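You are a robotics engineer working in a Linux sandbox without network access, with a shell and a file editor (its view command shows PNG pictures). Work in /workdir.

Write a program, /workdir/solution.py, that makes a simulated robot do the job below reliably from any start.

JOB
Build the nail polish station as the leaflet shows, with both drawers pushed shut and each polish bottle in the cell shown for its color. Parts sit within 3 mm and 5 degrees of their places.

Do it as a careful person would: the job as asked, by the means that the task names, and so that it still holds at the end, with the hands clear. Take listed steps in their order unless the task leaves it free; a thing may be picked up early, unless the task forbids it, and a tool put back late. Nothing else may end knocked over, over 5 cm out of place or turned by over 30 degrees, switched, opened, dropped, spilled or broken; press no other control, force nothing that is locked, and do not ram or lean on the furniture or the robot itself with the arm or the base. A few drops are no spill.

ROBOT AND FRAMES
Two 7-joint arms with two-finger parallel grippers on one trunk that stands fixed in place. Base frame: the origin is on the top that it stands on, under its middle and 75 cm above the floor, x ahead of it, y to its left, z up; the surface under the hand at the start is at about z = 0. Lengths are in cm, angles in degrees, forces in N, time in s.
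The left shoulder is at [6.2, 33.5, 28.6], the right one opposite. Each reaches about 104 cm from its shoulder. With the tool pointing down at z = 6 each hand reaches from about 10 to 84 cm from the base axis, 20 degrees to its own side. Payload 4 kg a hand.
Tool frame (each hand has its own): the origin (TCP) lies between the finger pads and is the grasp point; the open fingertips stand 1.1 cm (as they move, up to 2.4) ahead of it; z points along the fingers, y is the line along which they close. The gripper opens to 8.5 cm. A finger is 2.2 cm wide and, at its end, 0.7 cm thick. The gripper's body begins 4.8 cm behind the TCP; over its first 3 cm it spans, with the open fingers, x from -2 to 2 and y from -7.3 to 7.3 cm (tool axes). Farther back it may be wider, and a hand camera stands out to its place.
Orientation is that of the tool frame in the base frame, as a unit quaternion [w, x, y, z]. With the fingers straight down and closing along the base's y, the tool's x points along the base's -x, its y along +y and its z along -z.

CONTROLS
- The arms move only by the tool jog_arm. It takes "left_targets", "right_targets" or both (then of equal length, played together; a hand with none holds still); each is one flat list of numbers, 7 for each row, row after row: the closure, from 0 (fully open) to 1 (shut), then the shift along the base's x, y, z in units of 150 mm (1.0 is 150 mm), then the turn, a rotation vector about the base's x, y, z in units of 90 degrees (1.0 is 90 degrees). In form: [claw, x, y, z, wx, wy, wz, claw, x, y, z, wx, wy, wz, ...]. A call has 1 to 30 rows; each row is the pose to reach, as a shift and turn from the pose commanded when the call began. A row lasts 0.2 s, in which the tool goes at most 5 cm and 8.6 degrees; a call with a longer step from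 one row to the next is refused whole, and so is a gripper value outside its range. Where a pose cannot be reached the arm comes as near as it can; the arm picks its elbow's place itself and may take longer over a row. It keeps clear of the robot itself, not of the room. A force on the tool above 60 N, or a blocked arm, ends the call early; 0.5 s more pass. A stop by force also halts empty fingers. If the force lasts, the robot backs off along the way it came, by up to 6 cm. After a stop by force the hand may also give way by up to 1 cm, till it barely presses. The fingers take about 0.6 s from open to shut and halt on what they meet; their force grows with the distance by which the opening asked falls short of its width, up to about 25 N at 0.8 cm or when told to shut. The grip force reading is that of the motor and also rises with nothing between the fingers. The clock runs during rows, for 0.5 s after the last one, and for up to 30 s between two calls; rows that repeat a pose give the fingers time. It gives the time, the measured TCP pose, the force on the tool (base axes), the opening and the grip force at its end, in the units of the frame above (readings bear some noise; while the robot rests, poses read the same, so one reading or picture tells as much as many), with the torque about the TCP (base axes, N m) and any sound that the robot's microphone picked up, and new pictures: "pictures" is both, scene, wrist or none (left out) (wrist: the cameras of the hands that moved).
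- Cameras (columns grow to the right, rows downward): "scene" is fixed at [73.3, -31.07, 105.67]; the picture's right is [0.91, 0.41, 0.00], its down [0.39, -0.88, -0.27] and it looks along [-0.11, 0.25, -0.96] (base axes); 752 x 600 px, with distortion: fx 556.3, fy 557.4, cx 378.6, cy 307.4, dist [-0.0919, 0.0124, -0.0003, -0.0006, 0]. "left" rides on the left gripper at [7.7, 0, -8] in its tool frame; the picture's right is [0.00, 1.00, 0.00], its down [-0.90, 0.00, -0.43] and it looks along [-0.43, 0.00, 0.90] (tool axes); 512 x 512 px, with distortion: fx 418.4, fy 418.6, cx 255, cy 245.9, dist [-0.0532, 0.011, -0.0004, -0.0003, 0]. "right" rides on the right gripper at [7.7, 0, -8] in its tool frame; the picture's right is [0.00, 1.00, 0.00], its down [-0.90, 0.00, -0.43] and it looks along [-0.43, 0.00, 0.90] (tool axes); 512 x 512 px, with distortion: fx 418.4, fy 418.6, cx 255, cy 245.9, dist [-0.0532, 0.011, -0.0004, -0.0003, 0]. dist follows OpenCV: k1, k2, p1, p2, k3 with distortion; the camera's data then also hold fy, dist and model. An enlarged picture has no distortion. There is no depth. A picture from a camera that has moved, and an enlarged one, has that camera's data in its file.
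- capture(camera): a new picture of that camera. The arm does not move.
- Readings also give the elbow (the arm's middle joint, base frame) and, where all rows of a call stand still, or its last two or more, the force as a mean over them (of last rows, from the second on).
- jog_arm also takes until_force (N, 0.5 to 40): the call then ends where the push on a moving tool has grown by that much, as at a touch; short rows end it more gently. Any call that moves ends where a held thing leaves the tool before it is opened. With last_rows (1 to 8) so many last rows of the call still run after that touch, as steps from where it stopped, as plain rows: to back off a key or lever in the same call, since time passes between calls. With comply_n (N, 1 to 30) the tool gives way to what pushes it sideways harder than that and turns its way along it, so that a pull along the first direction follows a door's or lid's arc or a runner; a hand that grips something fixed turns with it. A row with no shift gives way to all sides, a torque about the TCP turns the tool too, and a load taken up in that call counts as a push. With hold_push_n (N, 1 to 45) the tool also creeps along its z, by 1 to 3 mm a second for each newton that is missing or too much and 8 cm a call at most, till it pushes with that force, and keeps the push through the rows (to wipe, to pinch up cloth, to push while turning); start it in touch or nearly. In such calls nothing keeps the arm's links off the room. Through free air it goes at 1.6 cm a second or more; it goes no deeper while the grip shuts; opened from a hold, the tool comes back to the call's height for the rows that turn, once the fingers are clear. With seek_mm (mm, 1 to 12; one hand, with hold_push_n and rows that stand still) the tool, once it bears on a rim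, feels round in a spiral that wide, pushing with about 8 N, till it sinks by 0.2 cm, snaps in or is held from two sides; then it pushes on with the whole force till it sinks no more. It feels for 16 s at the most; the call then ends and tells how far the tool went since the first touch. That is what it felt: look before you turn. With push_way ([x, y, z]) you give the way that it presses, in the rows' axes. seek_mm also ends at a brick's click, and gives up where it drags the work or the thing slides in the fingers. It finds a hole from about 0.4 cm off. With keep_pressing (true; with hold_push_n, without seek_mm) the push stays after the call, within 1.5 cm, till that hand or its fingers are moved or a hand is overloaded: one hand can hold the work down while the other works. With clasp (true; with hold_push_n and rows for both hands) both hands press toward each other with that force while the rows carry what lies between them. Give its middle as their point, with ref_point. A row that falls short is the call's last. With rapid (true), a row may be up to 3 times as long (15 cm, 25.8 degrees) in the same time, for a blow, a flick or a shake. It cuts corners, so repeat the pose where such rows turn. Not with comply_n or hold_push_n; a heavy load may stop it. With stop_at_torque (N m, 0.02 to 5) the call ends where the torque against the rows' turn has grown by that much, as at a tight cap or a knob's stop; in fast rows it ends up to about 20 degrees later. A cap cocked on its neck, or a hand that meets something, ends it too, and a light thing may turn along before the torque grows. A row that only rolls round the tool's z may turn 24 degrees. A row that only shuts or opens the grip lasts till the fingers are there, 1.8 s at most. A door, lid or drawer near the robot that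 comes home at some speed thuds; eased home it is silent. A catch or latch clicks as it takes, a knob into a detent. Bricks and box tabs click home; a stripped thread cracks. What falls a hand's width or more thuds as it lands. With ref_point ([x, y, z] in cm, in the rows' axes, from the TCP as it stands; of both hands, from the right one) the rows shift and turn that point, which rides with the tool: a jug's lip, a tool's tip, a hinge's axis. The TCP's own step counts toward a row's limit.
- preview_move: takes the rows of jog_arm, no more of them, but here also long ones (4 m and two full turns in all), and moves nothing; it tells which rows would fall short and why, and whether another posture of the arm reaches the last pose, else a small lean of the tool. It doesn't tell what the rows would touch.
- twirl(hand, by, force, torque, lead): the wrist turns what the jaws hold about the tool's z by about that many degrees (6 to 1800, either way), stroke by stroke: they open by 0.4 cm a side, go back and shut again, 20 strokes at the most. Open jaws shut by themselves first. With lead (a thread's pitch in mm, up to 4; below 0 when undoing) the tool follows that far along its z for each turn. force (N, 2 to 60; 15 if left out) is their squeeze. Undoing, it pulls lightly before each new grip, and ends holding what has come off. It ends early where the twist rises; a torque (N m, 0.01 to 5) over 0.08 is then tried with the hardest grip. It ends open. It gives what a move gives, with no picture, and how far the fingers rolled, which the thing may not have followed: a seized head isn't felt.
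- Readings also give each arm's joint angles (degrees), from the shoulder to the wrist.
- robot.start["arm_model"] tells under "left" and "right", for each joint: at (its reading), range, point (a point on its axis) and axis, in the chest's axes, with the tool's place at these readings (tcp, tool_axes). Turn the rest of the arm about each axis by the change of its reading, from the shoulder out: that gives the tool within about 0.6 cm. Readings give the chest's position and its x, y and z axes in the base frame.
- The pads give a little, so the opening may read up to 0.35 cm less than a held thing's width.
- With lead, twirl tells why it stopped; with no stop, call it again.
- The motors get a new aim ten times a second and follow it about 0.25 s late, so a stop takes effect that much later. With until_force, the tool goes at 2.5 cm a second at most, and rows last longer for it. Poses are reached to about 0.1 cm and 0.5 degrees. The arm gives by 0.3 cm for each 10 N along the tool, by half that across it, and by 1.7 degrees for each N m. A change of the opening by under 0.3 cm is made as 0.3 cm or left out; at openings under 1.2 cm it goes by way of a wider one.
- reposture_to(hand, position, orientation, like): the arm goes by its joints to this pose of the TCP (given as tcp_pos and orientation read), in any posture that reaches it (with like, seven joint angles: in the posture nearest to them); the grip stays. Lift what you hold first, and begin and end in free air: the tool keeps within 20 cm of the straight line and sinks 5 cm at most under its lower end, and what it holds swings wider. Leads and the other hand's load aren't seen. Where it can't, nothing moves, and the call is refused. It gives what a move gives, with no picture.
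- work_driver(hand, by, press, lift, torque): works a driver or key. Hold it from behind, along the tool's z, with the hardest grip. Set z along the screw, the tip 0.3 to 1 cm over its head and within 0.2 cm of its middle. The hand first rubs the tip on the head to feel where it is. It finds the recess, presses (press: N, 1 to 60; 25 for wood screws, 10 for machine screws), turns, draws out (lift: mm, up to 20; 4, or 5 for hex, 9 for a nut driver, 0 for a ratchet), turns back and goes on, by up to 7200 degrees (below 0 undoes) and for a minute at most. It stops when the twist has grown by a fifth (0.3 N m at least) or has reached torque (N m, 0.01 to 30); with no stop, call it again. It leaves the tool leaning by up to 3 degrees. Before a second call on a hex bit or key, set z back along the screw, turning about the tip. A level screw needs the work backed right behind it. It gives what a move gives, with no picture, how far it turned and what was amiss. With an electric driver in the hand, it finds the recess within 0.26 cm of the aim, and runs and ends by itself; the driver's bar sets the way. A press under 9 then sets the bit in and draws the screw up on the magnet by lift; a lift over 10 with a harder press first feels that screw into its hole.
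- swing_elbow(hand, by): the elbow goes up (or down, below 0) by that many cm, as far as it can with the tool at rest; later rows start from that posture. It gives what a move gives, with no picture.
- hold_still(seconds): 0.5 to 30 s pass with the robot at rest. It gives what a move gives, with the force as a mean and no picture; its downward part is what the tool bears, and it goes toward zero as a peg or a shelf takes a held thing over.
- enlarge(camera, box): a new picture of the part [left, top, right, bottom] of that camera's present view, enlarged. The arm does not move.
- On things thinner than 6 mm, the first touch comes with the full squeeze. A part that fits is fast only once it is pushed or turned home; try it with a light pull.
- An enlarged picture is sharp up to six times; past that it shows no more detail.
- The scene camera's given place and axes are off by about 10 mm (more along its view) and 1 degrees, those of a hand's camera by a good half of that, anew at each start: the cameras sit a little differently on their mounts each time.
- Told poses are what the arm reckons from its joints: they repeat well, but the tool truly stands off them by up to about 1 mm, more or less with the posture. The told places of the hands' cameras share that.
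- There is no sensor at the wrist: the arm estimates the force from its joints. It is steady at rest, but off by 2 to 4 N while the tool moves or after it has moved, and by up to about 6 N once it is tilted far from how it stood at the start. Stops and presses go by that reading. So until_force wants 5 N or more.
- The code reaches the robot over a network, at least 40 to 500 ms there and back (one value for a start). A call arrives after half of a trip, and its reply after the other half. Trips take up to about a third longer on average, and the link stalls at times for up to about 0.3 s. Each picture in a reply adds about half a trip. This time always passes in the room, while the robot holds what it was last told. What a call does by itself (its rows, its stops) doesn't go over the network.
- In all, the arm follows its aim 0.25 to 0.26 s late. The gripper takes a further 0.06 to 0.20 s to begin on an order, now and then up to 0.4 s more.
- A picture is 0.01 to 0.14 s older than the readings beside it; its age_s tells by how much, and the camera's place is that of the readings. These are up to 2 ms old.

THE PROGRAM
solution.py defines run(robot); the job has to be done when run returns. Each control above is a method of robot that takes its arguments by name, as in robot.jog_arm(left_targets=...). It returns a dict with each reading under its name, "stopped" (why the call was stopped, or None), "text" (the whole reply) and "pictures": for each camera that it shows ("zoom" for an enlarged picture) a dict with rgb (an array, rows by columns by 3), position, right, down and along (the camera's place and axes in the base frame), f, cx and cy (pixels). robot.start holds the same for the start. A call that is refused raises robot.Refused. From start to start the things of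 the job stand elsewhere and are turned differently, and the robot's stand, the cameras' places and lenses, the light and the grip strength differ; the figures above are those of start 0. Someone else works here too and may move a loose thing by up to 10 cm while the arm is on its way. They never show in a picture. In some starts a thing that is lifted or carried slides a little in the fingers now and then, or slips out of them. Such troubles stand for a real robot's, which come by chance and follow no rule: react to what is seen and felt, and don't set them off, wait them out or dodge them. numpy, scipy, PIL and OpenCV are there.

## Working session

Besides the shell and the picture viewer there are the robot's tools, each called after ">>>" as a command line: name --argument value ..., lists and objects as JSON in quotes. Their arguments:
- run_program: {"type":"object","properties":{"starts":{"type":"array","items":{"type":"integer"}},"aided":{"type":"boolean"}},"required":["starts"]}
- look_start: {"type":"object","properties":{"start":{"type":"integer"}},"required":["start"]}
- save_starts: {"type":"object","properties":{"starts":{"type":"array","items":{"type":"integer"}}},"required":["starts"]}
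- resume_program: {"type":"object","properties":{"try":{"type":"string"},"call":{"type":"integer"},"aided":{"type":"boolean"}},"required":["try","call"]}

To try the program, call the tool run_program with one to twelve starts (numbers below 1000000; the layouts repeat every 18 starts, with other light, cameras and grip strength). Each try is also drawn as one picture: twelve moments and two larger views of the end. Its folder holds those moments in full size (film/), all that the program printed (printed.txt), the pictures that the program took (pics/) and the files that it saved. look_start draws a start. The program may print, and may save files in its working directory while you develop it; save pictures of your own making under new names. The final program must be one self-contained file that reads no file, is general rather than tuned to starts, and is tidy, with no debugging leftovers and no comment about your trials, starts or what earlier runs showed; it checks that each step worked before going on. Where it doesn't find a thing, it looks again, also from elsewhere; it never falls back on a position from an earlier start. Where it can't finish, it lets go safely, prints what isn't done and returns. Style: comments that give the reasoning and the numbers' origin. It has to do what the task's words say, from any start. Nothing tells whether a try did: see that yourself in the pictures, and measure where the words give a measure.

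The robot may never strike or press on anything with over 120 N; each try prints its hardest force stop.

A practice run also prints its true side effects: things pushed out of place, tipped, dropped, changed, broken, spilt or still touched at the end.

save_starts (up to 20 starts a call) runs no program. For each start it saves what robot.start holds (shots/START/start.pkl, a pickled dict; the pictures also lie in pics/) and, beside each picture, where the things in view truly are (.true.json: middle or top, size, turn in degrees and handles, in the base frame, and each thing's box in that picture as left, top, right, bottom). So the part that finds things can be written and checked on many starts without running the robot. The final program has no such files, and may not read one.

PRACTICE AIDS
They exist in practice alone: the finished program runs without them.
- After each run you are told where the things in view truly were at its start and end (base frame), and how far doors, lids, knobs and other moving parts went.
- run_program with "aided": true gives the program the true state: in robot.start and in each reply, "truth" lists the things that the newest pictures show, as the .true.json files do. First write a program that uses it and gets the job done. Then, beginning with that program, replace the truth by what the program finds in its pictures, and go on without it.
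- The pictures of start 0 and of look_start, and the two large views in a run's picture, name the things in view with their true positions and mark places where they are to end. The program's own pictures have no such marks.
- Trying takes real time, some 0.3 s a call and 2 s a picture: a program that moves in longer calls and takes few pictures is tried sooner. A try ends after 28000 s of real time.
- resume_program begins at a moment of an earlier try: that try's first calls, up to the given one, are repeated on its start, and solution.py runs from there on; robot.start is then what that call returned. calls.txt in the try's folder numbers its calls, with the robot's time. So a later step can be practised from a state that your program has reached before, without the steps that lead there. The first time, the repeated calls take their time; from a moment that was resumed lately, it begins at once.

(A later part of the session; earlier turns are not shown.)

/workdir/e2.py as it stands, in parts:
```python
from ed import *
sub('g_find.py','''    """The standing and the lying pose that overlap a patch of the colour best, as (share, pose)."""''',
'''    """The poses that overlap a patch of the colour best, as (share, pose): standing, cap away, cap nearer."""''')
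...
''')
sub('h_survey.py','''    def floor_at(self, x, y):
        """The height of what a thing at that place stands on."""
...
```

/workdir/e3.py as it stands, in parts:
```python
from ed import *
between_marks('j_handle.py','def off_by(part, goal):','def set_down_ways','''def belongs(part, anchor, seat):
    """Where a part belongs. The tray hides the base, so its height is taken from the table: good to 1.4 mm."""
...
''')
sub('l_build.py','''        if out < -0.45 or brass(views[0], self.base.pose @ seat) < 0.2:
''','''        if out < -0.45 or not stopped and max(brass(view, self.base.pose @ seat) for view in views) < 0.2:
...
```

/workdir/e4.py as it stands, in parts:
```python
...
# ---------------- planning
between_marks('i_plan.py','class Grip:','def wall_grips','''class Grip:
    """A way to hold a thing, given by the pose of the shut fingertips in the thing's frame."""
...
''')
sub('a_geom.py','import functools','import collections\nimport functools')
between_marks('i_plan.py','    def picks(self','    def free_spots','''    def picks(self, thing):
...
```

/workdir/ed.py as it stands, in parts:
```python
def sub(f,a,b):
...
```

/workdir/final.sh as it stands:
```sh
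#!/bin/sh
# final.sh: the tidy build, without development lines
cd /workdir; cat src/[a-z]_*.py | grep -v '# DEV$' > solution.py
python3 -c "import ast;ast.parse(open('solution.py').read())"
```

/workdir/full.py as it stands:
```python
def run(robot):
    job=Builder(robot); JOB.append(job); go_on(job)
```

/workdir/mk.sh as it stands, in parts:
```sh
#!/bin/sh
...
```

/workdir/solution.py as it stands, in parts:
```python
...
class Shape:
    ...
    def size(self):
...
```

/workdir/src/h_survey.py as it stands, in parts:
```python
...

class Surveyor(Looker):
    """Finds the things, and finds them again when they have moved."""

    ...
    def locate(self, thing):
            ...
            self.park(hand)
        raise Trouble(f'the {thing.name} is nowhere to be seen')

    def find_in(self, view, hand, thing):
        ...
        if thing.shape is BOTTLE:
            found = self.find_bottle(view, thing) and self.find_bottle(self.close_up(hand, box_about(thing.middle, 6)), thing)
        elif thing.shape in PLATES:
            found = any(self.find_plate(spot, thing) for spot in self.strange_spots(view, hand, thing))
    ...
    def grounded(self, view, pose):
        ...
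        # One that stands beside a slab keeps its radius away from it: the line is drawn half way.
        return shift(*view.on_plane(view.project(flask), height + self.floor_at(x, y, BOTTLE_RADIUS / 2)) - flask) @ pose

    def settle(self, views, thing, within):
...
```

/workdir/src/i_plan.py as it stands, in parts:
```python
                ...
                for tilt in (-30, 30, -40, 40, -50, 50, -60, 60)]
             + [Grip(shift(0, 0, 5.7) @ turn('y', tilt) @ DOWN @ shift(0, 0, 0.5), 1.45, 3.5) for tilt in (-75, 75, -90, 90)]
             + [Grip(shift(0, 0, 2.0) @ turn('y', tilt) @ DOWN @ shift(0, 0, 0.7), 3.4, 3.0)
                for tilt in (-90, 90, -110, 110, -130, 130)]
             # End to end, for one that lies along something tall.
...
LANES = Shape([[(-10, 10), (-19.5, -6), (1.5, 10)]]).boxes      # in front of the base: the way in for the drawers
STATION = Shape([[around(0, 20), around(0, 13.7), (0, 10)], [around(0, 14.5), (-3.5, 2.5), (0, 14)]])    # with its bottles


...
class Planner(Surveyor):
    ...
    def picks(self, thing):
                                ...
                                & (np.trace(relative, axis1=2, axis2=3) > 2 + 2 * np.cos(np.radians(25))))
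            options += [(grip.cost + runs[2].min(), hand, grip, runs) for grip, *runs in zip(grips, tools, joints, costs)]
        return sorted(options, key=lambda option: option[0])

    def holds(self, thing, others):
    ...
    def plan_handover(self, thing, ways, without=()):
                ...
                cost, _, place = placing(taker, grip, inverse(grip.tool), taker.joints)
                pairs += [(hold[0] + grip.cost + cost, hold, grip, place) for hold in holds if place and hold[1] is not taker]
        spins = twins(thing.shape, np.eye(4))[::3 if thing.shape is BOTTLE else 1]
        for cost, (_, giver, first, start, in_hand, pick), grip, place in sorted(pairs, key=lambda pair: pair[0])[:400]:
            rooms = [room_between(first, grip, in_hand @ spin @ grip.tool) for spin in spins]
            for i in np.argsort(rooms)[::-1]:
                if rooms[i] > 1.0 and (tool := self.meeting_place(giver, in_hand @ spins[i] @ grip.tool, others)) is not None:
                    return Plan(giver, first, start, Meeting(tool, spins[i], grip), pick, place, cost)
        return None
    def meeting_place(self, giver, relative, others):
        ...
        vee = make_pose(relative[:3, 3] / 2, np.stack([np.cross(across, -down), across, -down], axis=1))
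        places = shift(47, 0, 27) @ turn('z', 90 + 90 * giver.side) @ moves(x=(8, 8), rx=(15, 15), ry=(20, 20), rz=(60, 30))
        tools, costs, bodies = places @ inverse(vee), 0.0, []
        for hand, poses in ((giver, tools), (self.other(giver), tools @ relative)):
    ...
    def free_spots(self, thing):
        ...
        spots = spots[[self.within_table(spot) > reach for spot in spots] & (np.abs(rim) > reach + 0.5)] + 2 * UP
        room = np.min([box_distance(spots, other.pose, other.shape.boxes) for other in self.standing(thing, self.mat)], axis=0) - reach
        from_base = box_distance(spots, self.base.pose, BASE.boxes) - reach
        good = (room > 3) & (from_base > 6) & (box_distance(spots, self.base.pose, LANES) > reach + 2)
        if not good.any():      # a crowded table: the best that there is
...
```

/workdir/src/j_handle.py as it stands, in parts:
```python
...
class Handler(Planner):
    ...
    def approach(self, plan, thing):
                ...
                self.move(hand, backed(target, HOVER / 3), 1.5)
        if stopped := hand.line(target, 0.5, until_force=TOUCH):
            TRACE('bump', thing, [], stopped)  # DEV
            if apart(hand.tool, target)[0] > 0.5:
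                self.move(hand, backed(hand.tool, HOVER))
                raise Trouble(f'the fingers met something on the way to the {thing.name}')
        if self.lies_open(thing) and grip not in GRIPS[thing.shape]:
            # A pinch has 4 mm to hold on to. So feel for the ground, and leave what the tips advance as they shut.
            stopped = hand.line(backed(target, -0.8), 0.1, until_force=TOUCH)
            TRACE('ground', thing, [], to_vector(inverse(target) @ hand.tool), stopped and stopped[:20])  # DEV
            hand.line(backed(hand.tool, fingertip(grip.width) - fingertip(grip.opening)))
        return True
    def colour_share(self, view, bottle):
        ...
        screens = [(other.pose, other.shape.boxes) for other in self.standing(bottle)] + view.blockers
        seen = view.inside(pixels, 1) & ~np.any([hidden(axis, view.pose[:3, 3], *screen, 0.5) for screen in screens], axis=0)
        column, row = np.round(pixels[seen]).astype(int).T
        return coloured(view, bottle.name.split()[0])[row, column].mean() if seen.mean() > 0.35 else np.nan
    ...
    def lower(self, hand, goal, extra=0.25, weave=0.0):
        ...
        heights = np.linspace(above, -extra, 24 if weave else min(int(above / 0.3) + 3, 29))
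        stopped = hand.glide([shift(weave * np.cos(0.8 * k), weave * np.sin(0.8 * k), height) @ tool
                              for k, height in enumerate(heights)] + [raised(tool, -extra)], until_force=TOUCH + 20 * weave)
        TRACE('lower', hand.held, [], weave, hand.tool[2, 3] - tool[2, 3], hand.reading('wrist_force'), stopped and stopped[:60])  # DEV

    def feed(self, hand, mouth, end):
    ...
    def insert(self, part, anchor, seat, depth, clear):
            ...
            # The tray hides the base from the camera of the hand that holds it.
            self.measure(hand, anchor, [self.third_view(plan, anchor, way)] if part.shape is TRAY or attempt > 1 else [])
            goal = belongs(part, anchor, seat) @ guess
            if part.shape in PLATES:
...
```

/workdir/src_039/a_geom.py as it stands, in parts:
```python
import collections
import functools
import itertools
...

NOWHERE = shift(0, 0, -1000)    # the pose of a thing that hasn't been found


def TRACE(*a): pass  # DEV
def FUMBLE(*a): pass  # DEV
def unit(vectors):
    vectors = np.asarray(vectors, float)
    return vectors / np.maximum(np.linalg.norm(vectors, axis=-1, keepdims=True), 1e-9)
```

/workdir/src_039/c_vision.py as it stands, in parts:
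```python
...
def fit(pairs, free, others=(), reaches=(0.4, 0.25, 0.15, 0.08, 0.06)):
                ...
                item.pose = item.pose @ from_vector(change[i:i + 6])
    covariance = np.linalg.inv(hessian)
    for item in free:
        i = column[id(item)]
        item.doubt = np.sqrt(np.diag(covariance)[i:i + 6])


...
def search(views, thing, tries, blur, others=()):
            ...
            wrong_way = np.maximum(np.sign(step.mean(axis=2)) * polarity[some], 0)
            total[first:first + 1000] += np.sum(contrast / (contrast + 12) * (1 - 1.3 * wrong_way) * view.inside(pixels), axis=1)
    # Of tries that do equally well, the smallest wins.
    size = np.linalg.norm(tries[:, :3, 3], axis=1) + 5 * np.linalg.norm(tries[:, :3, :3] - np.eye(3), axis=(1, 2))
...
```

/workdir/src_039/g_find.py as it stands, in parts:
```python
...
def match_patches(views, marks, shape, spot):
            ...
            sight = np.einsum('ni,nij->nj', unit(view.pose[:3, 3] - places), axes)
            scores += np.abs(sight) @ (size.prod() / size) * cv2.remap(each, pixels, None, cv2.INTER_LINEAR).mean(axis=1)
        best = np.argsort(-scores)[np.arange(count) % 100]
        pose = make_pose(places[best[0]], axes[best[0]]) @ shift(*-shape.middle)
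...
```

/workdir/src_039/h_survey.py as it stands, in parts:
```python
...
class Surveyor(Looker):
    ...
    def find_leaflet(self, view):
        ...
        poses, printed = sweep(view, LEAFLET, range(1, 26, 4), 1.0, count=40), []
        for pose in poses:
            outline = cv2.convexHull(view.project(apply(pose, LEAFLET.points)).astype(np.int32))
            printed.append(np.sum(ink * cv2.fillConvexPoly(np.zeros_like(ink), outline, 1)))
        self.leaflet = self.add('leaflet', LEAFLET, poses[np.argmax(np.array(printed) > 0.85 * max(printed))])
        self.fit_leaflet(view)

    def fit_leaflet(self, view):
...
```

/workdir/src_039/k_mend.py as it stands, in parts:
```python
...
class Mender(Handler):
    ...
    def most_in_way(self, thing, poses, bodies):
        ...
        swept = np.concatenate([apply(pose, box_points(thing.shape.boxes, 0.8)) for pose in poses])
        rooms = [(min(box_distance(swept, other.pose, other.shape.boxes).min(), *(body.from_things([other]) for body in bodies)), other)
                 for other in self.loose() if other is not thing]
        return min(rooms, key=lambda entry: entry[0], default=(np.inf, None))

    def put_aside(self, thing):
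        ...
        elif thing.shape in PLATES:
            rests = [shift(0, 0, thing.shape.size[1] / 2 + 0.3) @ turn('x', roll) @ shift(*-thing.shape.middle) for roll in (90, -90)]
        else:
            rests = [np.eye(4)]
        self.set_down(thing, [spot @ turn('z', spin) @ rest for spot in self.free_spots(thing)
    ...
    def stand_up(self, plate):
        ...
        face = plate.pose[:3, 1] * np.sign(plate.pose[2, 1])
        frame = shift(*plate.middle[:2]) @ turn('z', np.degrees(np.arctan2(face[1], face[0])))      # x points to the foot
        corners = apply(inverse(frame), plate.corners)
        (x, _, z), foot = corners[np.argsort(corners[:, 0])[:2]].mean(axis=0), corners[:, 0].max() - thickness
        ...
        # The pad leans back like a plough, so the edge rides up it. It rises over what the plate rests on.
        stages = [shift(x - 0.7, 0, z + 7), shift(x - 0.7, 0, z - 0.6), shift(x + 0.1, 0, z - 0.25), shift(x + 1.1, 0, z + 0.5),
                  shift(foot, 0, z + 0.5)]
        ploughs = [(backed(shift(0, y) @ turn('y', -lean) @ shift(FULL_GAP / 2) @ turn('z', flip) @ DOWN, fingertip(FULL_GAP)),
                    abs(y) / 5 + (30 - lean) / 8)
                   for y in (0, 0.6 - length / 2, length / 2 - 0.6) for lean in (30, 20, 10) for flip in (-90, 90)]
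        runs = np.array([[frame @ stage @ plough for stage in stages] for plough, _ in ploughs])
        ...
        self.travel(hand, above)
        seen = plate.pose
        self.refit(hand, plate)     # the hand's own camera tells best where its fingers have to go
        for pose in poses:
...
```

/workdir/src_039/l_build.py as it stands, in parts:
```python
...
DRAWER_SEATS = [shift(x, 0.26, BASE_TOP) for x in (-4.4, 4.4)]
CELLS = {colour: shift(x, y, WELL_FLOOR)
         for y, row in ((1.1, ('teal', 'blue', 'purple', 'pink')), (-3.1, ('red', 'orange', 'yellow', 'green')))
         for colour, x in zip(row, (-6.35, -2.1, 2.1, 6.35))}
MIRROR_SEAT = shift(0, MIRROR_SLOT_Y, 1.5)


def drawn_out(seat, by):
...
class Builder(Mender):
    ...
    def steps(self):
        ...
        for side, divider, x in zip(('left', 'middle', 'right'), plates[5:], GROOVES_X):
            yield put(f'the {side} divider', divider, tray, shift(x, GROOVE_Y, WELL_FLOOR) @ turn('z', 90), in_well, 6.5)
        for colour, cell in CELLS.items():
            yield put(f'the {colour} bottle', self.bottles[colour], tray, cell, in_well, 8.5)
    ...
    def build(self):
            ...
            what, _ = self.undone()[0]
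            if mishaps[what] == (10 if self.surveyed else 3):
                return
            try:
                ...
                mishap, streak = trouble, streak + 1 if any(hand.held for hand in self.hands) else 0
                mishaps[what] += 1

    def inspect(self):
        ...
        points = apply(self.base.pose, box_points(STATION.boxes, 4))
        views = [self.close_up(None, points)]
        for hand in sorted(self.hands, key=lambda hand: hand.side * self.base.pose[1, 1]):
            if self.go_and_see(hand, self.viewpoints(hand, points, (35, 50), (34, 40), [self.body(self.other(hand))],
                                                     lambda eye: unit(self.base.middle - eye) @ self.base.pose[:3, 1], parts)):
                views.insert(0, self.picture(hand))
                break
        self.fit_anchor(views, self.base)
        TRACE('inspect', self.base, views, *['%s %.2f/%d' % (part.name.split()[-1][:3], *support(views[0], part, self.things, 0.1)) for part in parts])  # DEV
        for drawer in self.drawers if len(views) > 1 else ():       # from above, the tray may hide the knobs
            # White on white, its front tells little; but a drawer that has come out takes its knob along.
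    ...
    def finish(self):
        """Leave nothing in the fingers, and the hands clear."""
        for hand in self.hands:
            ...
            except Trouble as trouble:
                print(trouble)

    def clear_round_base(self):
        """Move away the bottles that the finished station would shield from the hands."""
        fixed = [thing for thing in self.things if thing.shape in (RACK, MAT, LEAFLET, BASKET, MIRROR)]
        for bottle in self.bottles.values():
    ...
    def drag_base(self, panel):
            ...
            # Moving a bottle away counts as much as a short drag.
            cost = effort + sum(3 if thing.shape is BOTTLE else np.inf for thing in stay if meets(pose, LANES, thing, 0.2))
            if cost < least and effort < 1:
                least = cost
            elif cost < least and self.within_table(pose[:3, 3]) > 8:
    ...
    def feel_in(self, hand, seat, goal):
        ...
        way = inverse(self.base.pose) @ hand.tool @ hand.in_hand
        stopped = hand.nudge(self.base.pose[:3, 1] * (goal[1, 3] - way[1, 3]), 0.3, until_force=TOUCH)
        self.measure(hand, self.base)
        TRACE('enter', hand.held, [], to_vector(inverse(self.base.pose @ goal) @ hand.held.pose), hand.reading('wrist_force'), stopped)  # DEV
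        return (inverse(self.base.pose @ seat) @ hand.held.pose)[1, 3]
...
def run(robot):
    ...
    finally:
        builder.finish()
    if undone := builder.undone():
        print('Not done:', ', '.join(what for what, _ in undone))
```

```bash
cd /workdir && cp -r src src_bak11 && cat > e1.py <<'EOF'
from ed import *
sub('a_geom.py','import collections\n','''"""Builds the nail polish station from its kit, in the leaflet's order.

The kit's parts have known shapes, so each is found by fitting its edges to the pictures. One hand carries
a part while its own camera and the other hand's measure the part against its seat. The last centimetre
goes by touch, and once the fingers have let go the cameras check that the part is down. After a mishap
the program finds out anew where things are, and takes up the first step that isn't done.

The classes build on one another: Room moves the arms, Looker aims the cameras, Surveyor finds things,
Planner chooses grips, Handler moves things, Mender sorts out mishaps, and Builder follows the leaflet.
"""

import collections
''')
sub('a_geom.py','''NOWHERE = shift(0, 0, -1000)    # the pose of a thing that hasn't been found


def TRACE(*a): pass  # DEV
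def FUMBLE(*a): pass  # DEV
def unit(vectors):
    vectors = np.asarray(vectors, float)
    return vectors / np.maximum(np.linalg.norm(vectors, axis=-1, keepdims=True), 1e-9)
''','''def unit(vectors):
    vectors = np.asarray(vectors, float)
    return vectors / np.maximum(np.linalg.norm(vectors, axis=-1, keepdims=True), 1e-9)


NOWHERE = shift(0, 0, -1000)    # the pose of a thing that hasn't been found
def TRACE(*a): pass  # DEV
def FUMBLE(*a): pass  # DEV
''')
sub('c_vision.py','''    covariance = np.linalg.inv(hessian)
    for item in free:
        i = column[id(item)]
        item.doubt = np.sqrt(np.diag(covariance)[i:i + 6])
''','')
sub('c_vision.py','''            total[first:first + 1000] += np.sum(contrast / (contrast + 12) * (1 - 1.3 * wrong_way) * view.inside(pixels), axis=1)
''','''            merit = contrast / (contrast + 12) * (1 - 1.3 * wrong_way) * view.inside(pixels)
            total[first:first + 1000] += merit.sum(axis=1)
''')
sub('g_find.py','''            scores += np.abs(sight) @ (size.prod() / size) * cv2.remap(each, pixels, None, cv2.INTER_LINEAR).mean(axis=1)
''','''            area = np.abs(sight) @ (size.prod() / size)
            scores += area * cv2.remap(each, pixels, None, cv2.INTER_LINEAR).mean(axis=1)
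''')
sub('h_survey.py','''            found = self.find_bottle(view, thing) and self.find_bottle(self.close_up(hand, box_about(thing.middle, 6)), thing)
''','''            found = (self.find_bottle(view, thing)
                     and self.find_bottle(self.close_up(hand, box_about(thing.middle, 6)), thing))
''')
sub('h_survey.py','''        return shift(*view.on_plane(view.project(flask), height + self.floor_at(x, y, BOTTLE_RADIUS / 2)) - flask) @ pose
''','''        floor = self.floor_at(x, y, BOTTLE_RADIUS / 2)
        return shift(*view.on_plane(view.project(flask), height + floor) - flask) @ pose
''')
sub('h_survey.py',"raise Trouble(f'the {thing.name} is nowhere to be seen')","raise Missing(f'the {thing.name} is nowhere to be seen')")
sub('h_survey.py','''class Surveyor(Looker):''','''class Missing(Trouble):
    """A thing has been looked for all over the table, in vain."""


class Surveyor(Looker):''')
sub('i_plan.py','''             + [Grip(shift(0, 0, 5.7) @ turn('y', tilt) @ DOWN @ shift(0, 0, 0.5), 1.45, 3.5) for tilt in (-75, 75, -90, 90)]
''','''             + [Grip(shift(0, 0, 5.7) @ turn('y', tilt) @ DOWN @ shift(0, 0, 0.5), 1.45, 3.5)
                for tilt in (-75, 75, -90, 90)]
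''')
sub('i_plan.py','''STATION = Shape([[around(0, 20), around(0, 13.7), (0, 10)], [around(0, 14.5), (-3.5, 2.5), (0, 14)]])    # with its bottles
''','''# The finished station, with its bottles.
STATION = Shape([[around(0, 20), around(0, 13.7), (0, 10)], [around(0, 14.5), (-3.5, 2.5), (0, 14)]])
''')
sub('i_plan.py','''            options += [(grip.cost + runs[2].min(), hand, grip, runs) for grip, *runs in zip(grips, tools, joints, costs)]
''','''            options += [(grip.cost + runs[2].min(), hand, grip, runs)
                        for grip, *runs in zip(grips, tools, joints, costs)]
''')
sub('i_plan.py','''                pairs += [(hold[0] + grip.cost + cost, hold, grip, place) for hold in holds if place and hold[1] is not taker]
''','''                pairs += [(hold[0] + grip.cost + cost, hold, grip, place)
                          for hold in holds if place and hold[1] is not taker]
''')
sub('i_plan.py','''                if rooms[i] > 1.0 and (tool := self.meeting_place(giver, in_hand @ spins[i] @ grip.tool, others)) is not None:
''','''                tool = self.meeting_place(giver, in_hand @ spins[i] @ grip.tool, others) if rooms[i] > 1.0 else None
                if tool is not None:
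''')
sub('i_plan.py','''        places = shift(47, 0, 27) @ turn('z', 90 + 90 * giver.side) @ moves(x=(8, 8), rx=(15, 15), ry=(20, 20), rz=(60, 30))
''','''        places = (shift(47, 0, 27) @ turn('z', 90 + 90 * giver.side)
                  @ moves(x=(8, 8), rx=(15, 15), ry=(20, 20), rz=(60, 30)))
''')
sub('i_plan.py','''        room = np.min([box_distance(spots, other.pose, other.shape.boxes) for other in self.standing(thing, self.mat)], axis=0) - reach
''','''        room = np.min([box_distance(spots, other.pose, other.shape.boxes)
                       for other in self.standing(thing, self.mat)], axis=0) - reach
''')
sub('j_handle.py','''        seen = view.inside(pixels, 1) & ~np.any([hidden(axis, view.pose[:3, 3], *screen, 0.5) for screen in screens], axis=0)
''','''        screened = np.any([hidden(axis, view.pose[:3, 3], *screen, 0.5) for screen in screens], axis=0)
        seen = view.inside(pixels, 1) & ~screened
''')
sub('j_handle.py','''        stopped = hand.glide([shift(weave * np.cos(0.8 * k), weave * np.sin(0.8 * k), height) @ tool
                              for k, height in enumerate(heights)] + [raised(tool, -extra)], until_force=TOUCH + 20 * weave)
        TRACE('lower', hand.held, [], weave, hand.tool[2, 3] - tool[2, 3], hand.reading('wrist_force'), stopped and stopped[:60])  # DEV
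''','''        poses = [shift(weave * np.cos(0.8 * k), weave * np.sin(0.8 * k), height) @ tool
                 for k, height in enumerate(heights)]
        hand.glide(poses + [raised(tool, -extra)], until_force=TOUCH + 20 * weave)
        TRACE('lower', hand.held, [], weave, hand.tool[2, 3] - tool[2, 3], hand.reading('wrist_force'))  # DEV
''')
sub('j_handle.py','''            self.measure(hand, anchor, [self.third_view(plan, anchor, way)] if part.shape is TRAY or attempt > 1 else [])
''','''            unsure = part.shape is TRAY or attempt > 1
            self.measure(hand, anchor, [self.third_view(plan, anchor, way)] if unsure else [])
''')
sub('j_handle.py','''        if stopped := hand.line(target, 0.5, until_force=TOUCH):
            TRACE('bump', thing, [], stopped)  # DEV
            if apart(hand.tool, target)[0] > 0.5:
                self.move(hand, backed(hand.tool, HOVER))
                raise Trouble(f'the fingers met something on the way to the {thing.name}')
''','''        if hand.line(target, 0.5, until_force=TOUCH) and apart(hand.tool, target)[0] > 0.5:
            self.move(hand, backed(hand.tool, HOVER))
            raise Trouble(f'the fingers met something on the way to the {thing.name}')
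''')
sub('j_handle.py','''            stopped = hand.line(backed(target, -0.8), 0.1, until_force=TOUCH)
            TRACE('ground', thing, [], to_vector(inverse(target) @ hand.tool), stopped and stopped[:20])  # DEV
''','''            hand.line(backed(target, -0.8), 0.1, until_force=TOUCH)
            TRACE('ground', thing, [], to_vector(inverse(target) @ hand.tool))  # DEV
''')
sub('k_mend.py','''        rooms = [(min(box_distance(swept, other.pose, other.shape.boxes).min(), *(body.from_things([other]) for body in bodies)), other)
''','''        rooms = [(min(box_distance(swept, other.pose, other.shape.boxes).min(),
                      *(body.from_things([other]) for body in bodies)), other)
''')
sub('k_mend.py','''            rests = [shift(0, 0, thing.shape.size[1] / 2 + 0.3) @ turn('x', roll) @ shift(*-thing.shape.middle) for roll in (90, -90)]
''','''            rests = [shift(0, 0, thing.shape.size[1] / 2 + 0.3) @ turn('x', roll) @ shift(*-thing.shape.middle)
                     for roll in (90, -90)]
''')
sub('k_mend.py','''        frame = shift(*plate.middle[:2]) @ turn('z', np.degrees(np.arctan2(face[1], face[0])))      # x points to the foot
''','''        # The frame's x points to the plate's foot.
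        frame = shift(*plate.middle[:2]) @ turn('z', np.degrees(np.arctan2(face[1], face[0])))
''')
sub('k_mend.py','''        stages = [shift(x - 0.7, 0, z + 7), shift(x - 0.7, 0, z - 0.6), shift(x + 0.1, 0, z - 0.25), shift(x + 1.1, 0, z + 0.5),
                  shift(foot, 0, z + 0.5)]
        ploughs = [(backed(shift(0, y) @ turn('y', -lean) @ shift(FULL_GAP / 2) @ turn('z', flip) @ DOWN, fingertip(FULL_GAP)),
                    abs(y) / 5 + (30 - lean) / 8)
''','''        stages = [shift(x - 0.7, 0, z + 7), shift(x - 0.7, 0, z - 0.6), shift(x + 0.1, 0, z - 0.25),
                  shift(x + 1.1, 0, z + 0.5), shift(foot, 0, z + 0.5)]
        ploughs = [(backed(shift(0, y) @ turn('y', -lean) @ shift(FULL_GAP / 2) @ turn('z', flip) @ DOWN,
                           fingertip(FULL_GAP)), abs(y) / 5 + (30 - lean) / 8)
''')
sub('k_mend.py','''        for pose in poses:
            stopped = hand.line(shift(*(plate.pose - seen)[:3] @ np.r_[plate.shape.middle, 1]) @ pose, 0.5, until_force=TOUCH)
            TRACE('plough', plate, [self.picture(hand)], stopped and stopped[:20], hand.reading('wrist_force'))  # DEV
            if stopped:
                break
''','''        for pose in poses:
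            if hand.line(shift(*plate.middle - seen) @ pose, 0.5, until_force=TOUCH):
                break
''')
sub('k_mend.py',"        seen = plate.pose\n","        seen = plate.middle\n")
sub('l_build.py','''            yield put(f'the {side} divider', divider, tray, shift(x, GROOVE_Y, WELL_FLOOR) @ turn('z', 90), in_well, 6.5)
''','''            seat = shift(x, GROOVE_Y, WELL_FLOOR) @ turn('z', 90)
            yield put(f'the {side} divider', divider, tray, seat, in_well, 6.5)
''')
sub('l_build.py','''        views = [self.close_up(None, points)]
        for hand in sorted(self.hands, key=lambda hand: hand.side * self.base.pose[1, 1]):
            if self.go_and_see(hand, self.viewpoints(hand, points, (35, 50), (34, 40), [self.body(self.other(hand))],
                                                     lambda eye: unit(self.base.middle - eye) @ self.base.pose[:3, 1], parts)):
''','''        views = [self.close_up(None, points)]

        def in_front(eye):
            return unit(self.base.middle - eye) @ self.base.pose[:3, 1]

        for hand in sorted(self.hands, key=lambda hand: hand.side * self.base.pose[1, 1]):
            busy = [self.body(self.other(hand))]
            if self.go_and_see(hand, self.viewpoints(hand, points, (35, 50), (34, 40), busy, in_front, parts)):
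''')
sub('l_build.py','''            cost = effort + sum(3 if thing.shape is BOTTLE else np.inf for thing in stay if meets(pose, LANES, thing, 0.2))
''','''            cost = effort + sum(3 if thing.shape is BOTTLE else np.inf
                                for thing in stay if meets(pose, LANES, thing, 0.2))
''')
sub('l_build.py','''        stopped = hand.nudge(self.base.pose[:3, 1] * (goal[1, 3] - way[1, 3]), 0.3, until_force=TOUCH)
''','''        hand.nudge(self.base.pose[:3, 1] * (goal[1, 3] - way[1, 3]), 0.3, until_force=TOUCH)
''')
sub('l_build.py',"to_vector(inverse(self.base.pose @ goal) @ hand.held.pose), hand.reading('wrist_force'), stopped)","to_vector(inverse(self.base.pose @ goal) @ hand.held.pose), hand.reading('wrist_force'))")
sub('l_build.py','''            if mishaps[what] == (10 if self.surveyed else 3):
''','''            if mishaps[what] >= PATIENCE:
''')
sub('l_build.py','''                mishaps[what] += 1
''','''                # What three searches of the whole table don't find isn't on it.
                mishaps[what] += 1 if self.surveyed and not isinstance(trouble, Missing) else PATIENCE / 2.5
''')
sub('l_build.py','''MIRROR_SEAT = shift(0, MIRROR_SLOT_Y, 1.5)
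''','''MIRROR_SEAT = shift(0, MIRROR_SLOT_Y, 1.5)
PATIENCE = 10       # mishaps in one step; getting a fallen part back into a good grip may take half of them
''')
sub('l_build.py','''        """Leave nothing in the fingers, and the hands clear."""''','''        """Leave nothing in the fingers and the hands clear, and tell what isn't done."""''')
sub('l_build.py','''                print(trouble)

    def clear_round_base''','''                print(trouble)
        if undone := self.undone():
            print('Not done:', ', '.join(what for what, _ in undone))

    def clear_round_base''')
sub('l_build.py','''        builder.finish()
    if undone := builder.undone():
        print('Not done:', ', '.join(what for what, _ in undone))
''','''        builder.finish()
''')
sub('l_build.py','''CELLS = {colour''','''# The colour plan, as the leaflet's view from above shows it: the back row, then the front row, from the left.
CELLS = {colour''')
EOF
python3 e1.py && ./final.sh && awk 'length>120 {print NR": "$0}' solution.py; wc solution.py; grep -n "DEV\|TRACE\|checkpoint\|JOB\|FUMBLE" solution.py
cat > lint.py <<'EOF'
import ast,sys,builtins,re,symtable
src=open('solution.py').read(); tree=ast.parse(src)
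# unused locals / undefined globals / unused top-level names and methods
def walk(t):
    yield t
    for c in t.get_children(): yield from walk(c)
top=symtable.symtable(src,'s','exec'); glob={s.get_name() for s in top.get_symbols() if s.is_assigned() or s.is_imported() or s.is_namespace()}
for t in walk(top):
    for s in t.get_symbols():
        n=s.get_name()
        if s.is_global() and s.is_referenced() and n not in glob and not hasattr(builtins,n): print('undefined',t.get_name(),n)
        if t.get_type()=='function' and s.is_local() and not s.is_referenced() and n not in('_','self','.0'):
            if not any(n in [x.get_name() for x in c.get_symbols() if x.is_free()] for c in walk(t) if c is not t): print('unused',t.get_name(),t.get_lineno(),n)
names=[n.name for n in ast.walk(tree) if isinstance(n,(ast.FunctionDef,ast.ClassDef))]+list(glob)
names+= [n.attr for n in ast.walk(tree) if isinstance(n,ast.Attribute) and isinstance(n.ctx,ast.Store)]
for n in sorted(set(names)):
    if len(re.findall(r'\b'+n+r'\b',src))<2: print('once',n)
lines=src.split('\n')
for i,l in enumerate(lines):
    if re.match(r'(def|class|@)',l) and not lines[i-1].startswith('@') and (lines[i-1] or lines[i-2]): print('spacing',i+1,l)
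    if l!=l.rstrip(): print('trail',i+1)
    if i>2 and not l and not lines[i-1] and not lines[i-2]: print('3 blank',i+1)
EOF
python3 lint.py
```

```text
  2856  18575 151528 solution.py
unused __init__ 325 angles
unused moves 594 ranges
unused box_points 731 spacing
unused spheres 810 share
unused __init__ 1008 post
unused standing 1027 but
unused viewpoints 1170 elevations
unused sweep 1218 flat
unused sweep 1218 seen
unused floor_at 1460 x
unused floor_at 1460 y
unused floor_at 1460 margin
unused find_rack 1552 likeness
unused wall_grips 1755 width
unused wall_grips 1755 tilts
unused plate_grips 1764 bite
unused plate_grips 1764 height
unused pinches 1796 height
unused twins 1821 pose
unused insert 2348 clear
unused most_in_way 2463 thing
unused most_in_way 2463 bodies
unused most_in_way 2463 swept
unused put_aside 2471 rests
unused stand_up 2492 stages
unused stand_up 2492 plough
unused shove 2525 stages
unused shove 2525 push
unused rooms 2530 step
spacing 141 class Shape:
spacing 363 class Estimate:
spacing 951 class NoGrip(Trouble):
spacing 1119 def camera_on(point, azimuth, elevation, distance, roll=0):
spacing 1218 def sweep(view, shape, heights, cell, lift=0.0, count=6):
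spacing 1746 class Grip:
spacing 2424 class Mender(Handler):
```

```bash
cd /workdir && ./mk.sh full.py && python3 -c "import ast;ast.parse(open('solution.py').read())"
```

```text
(no output)
```

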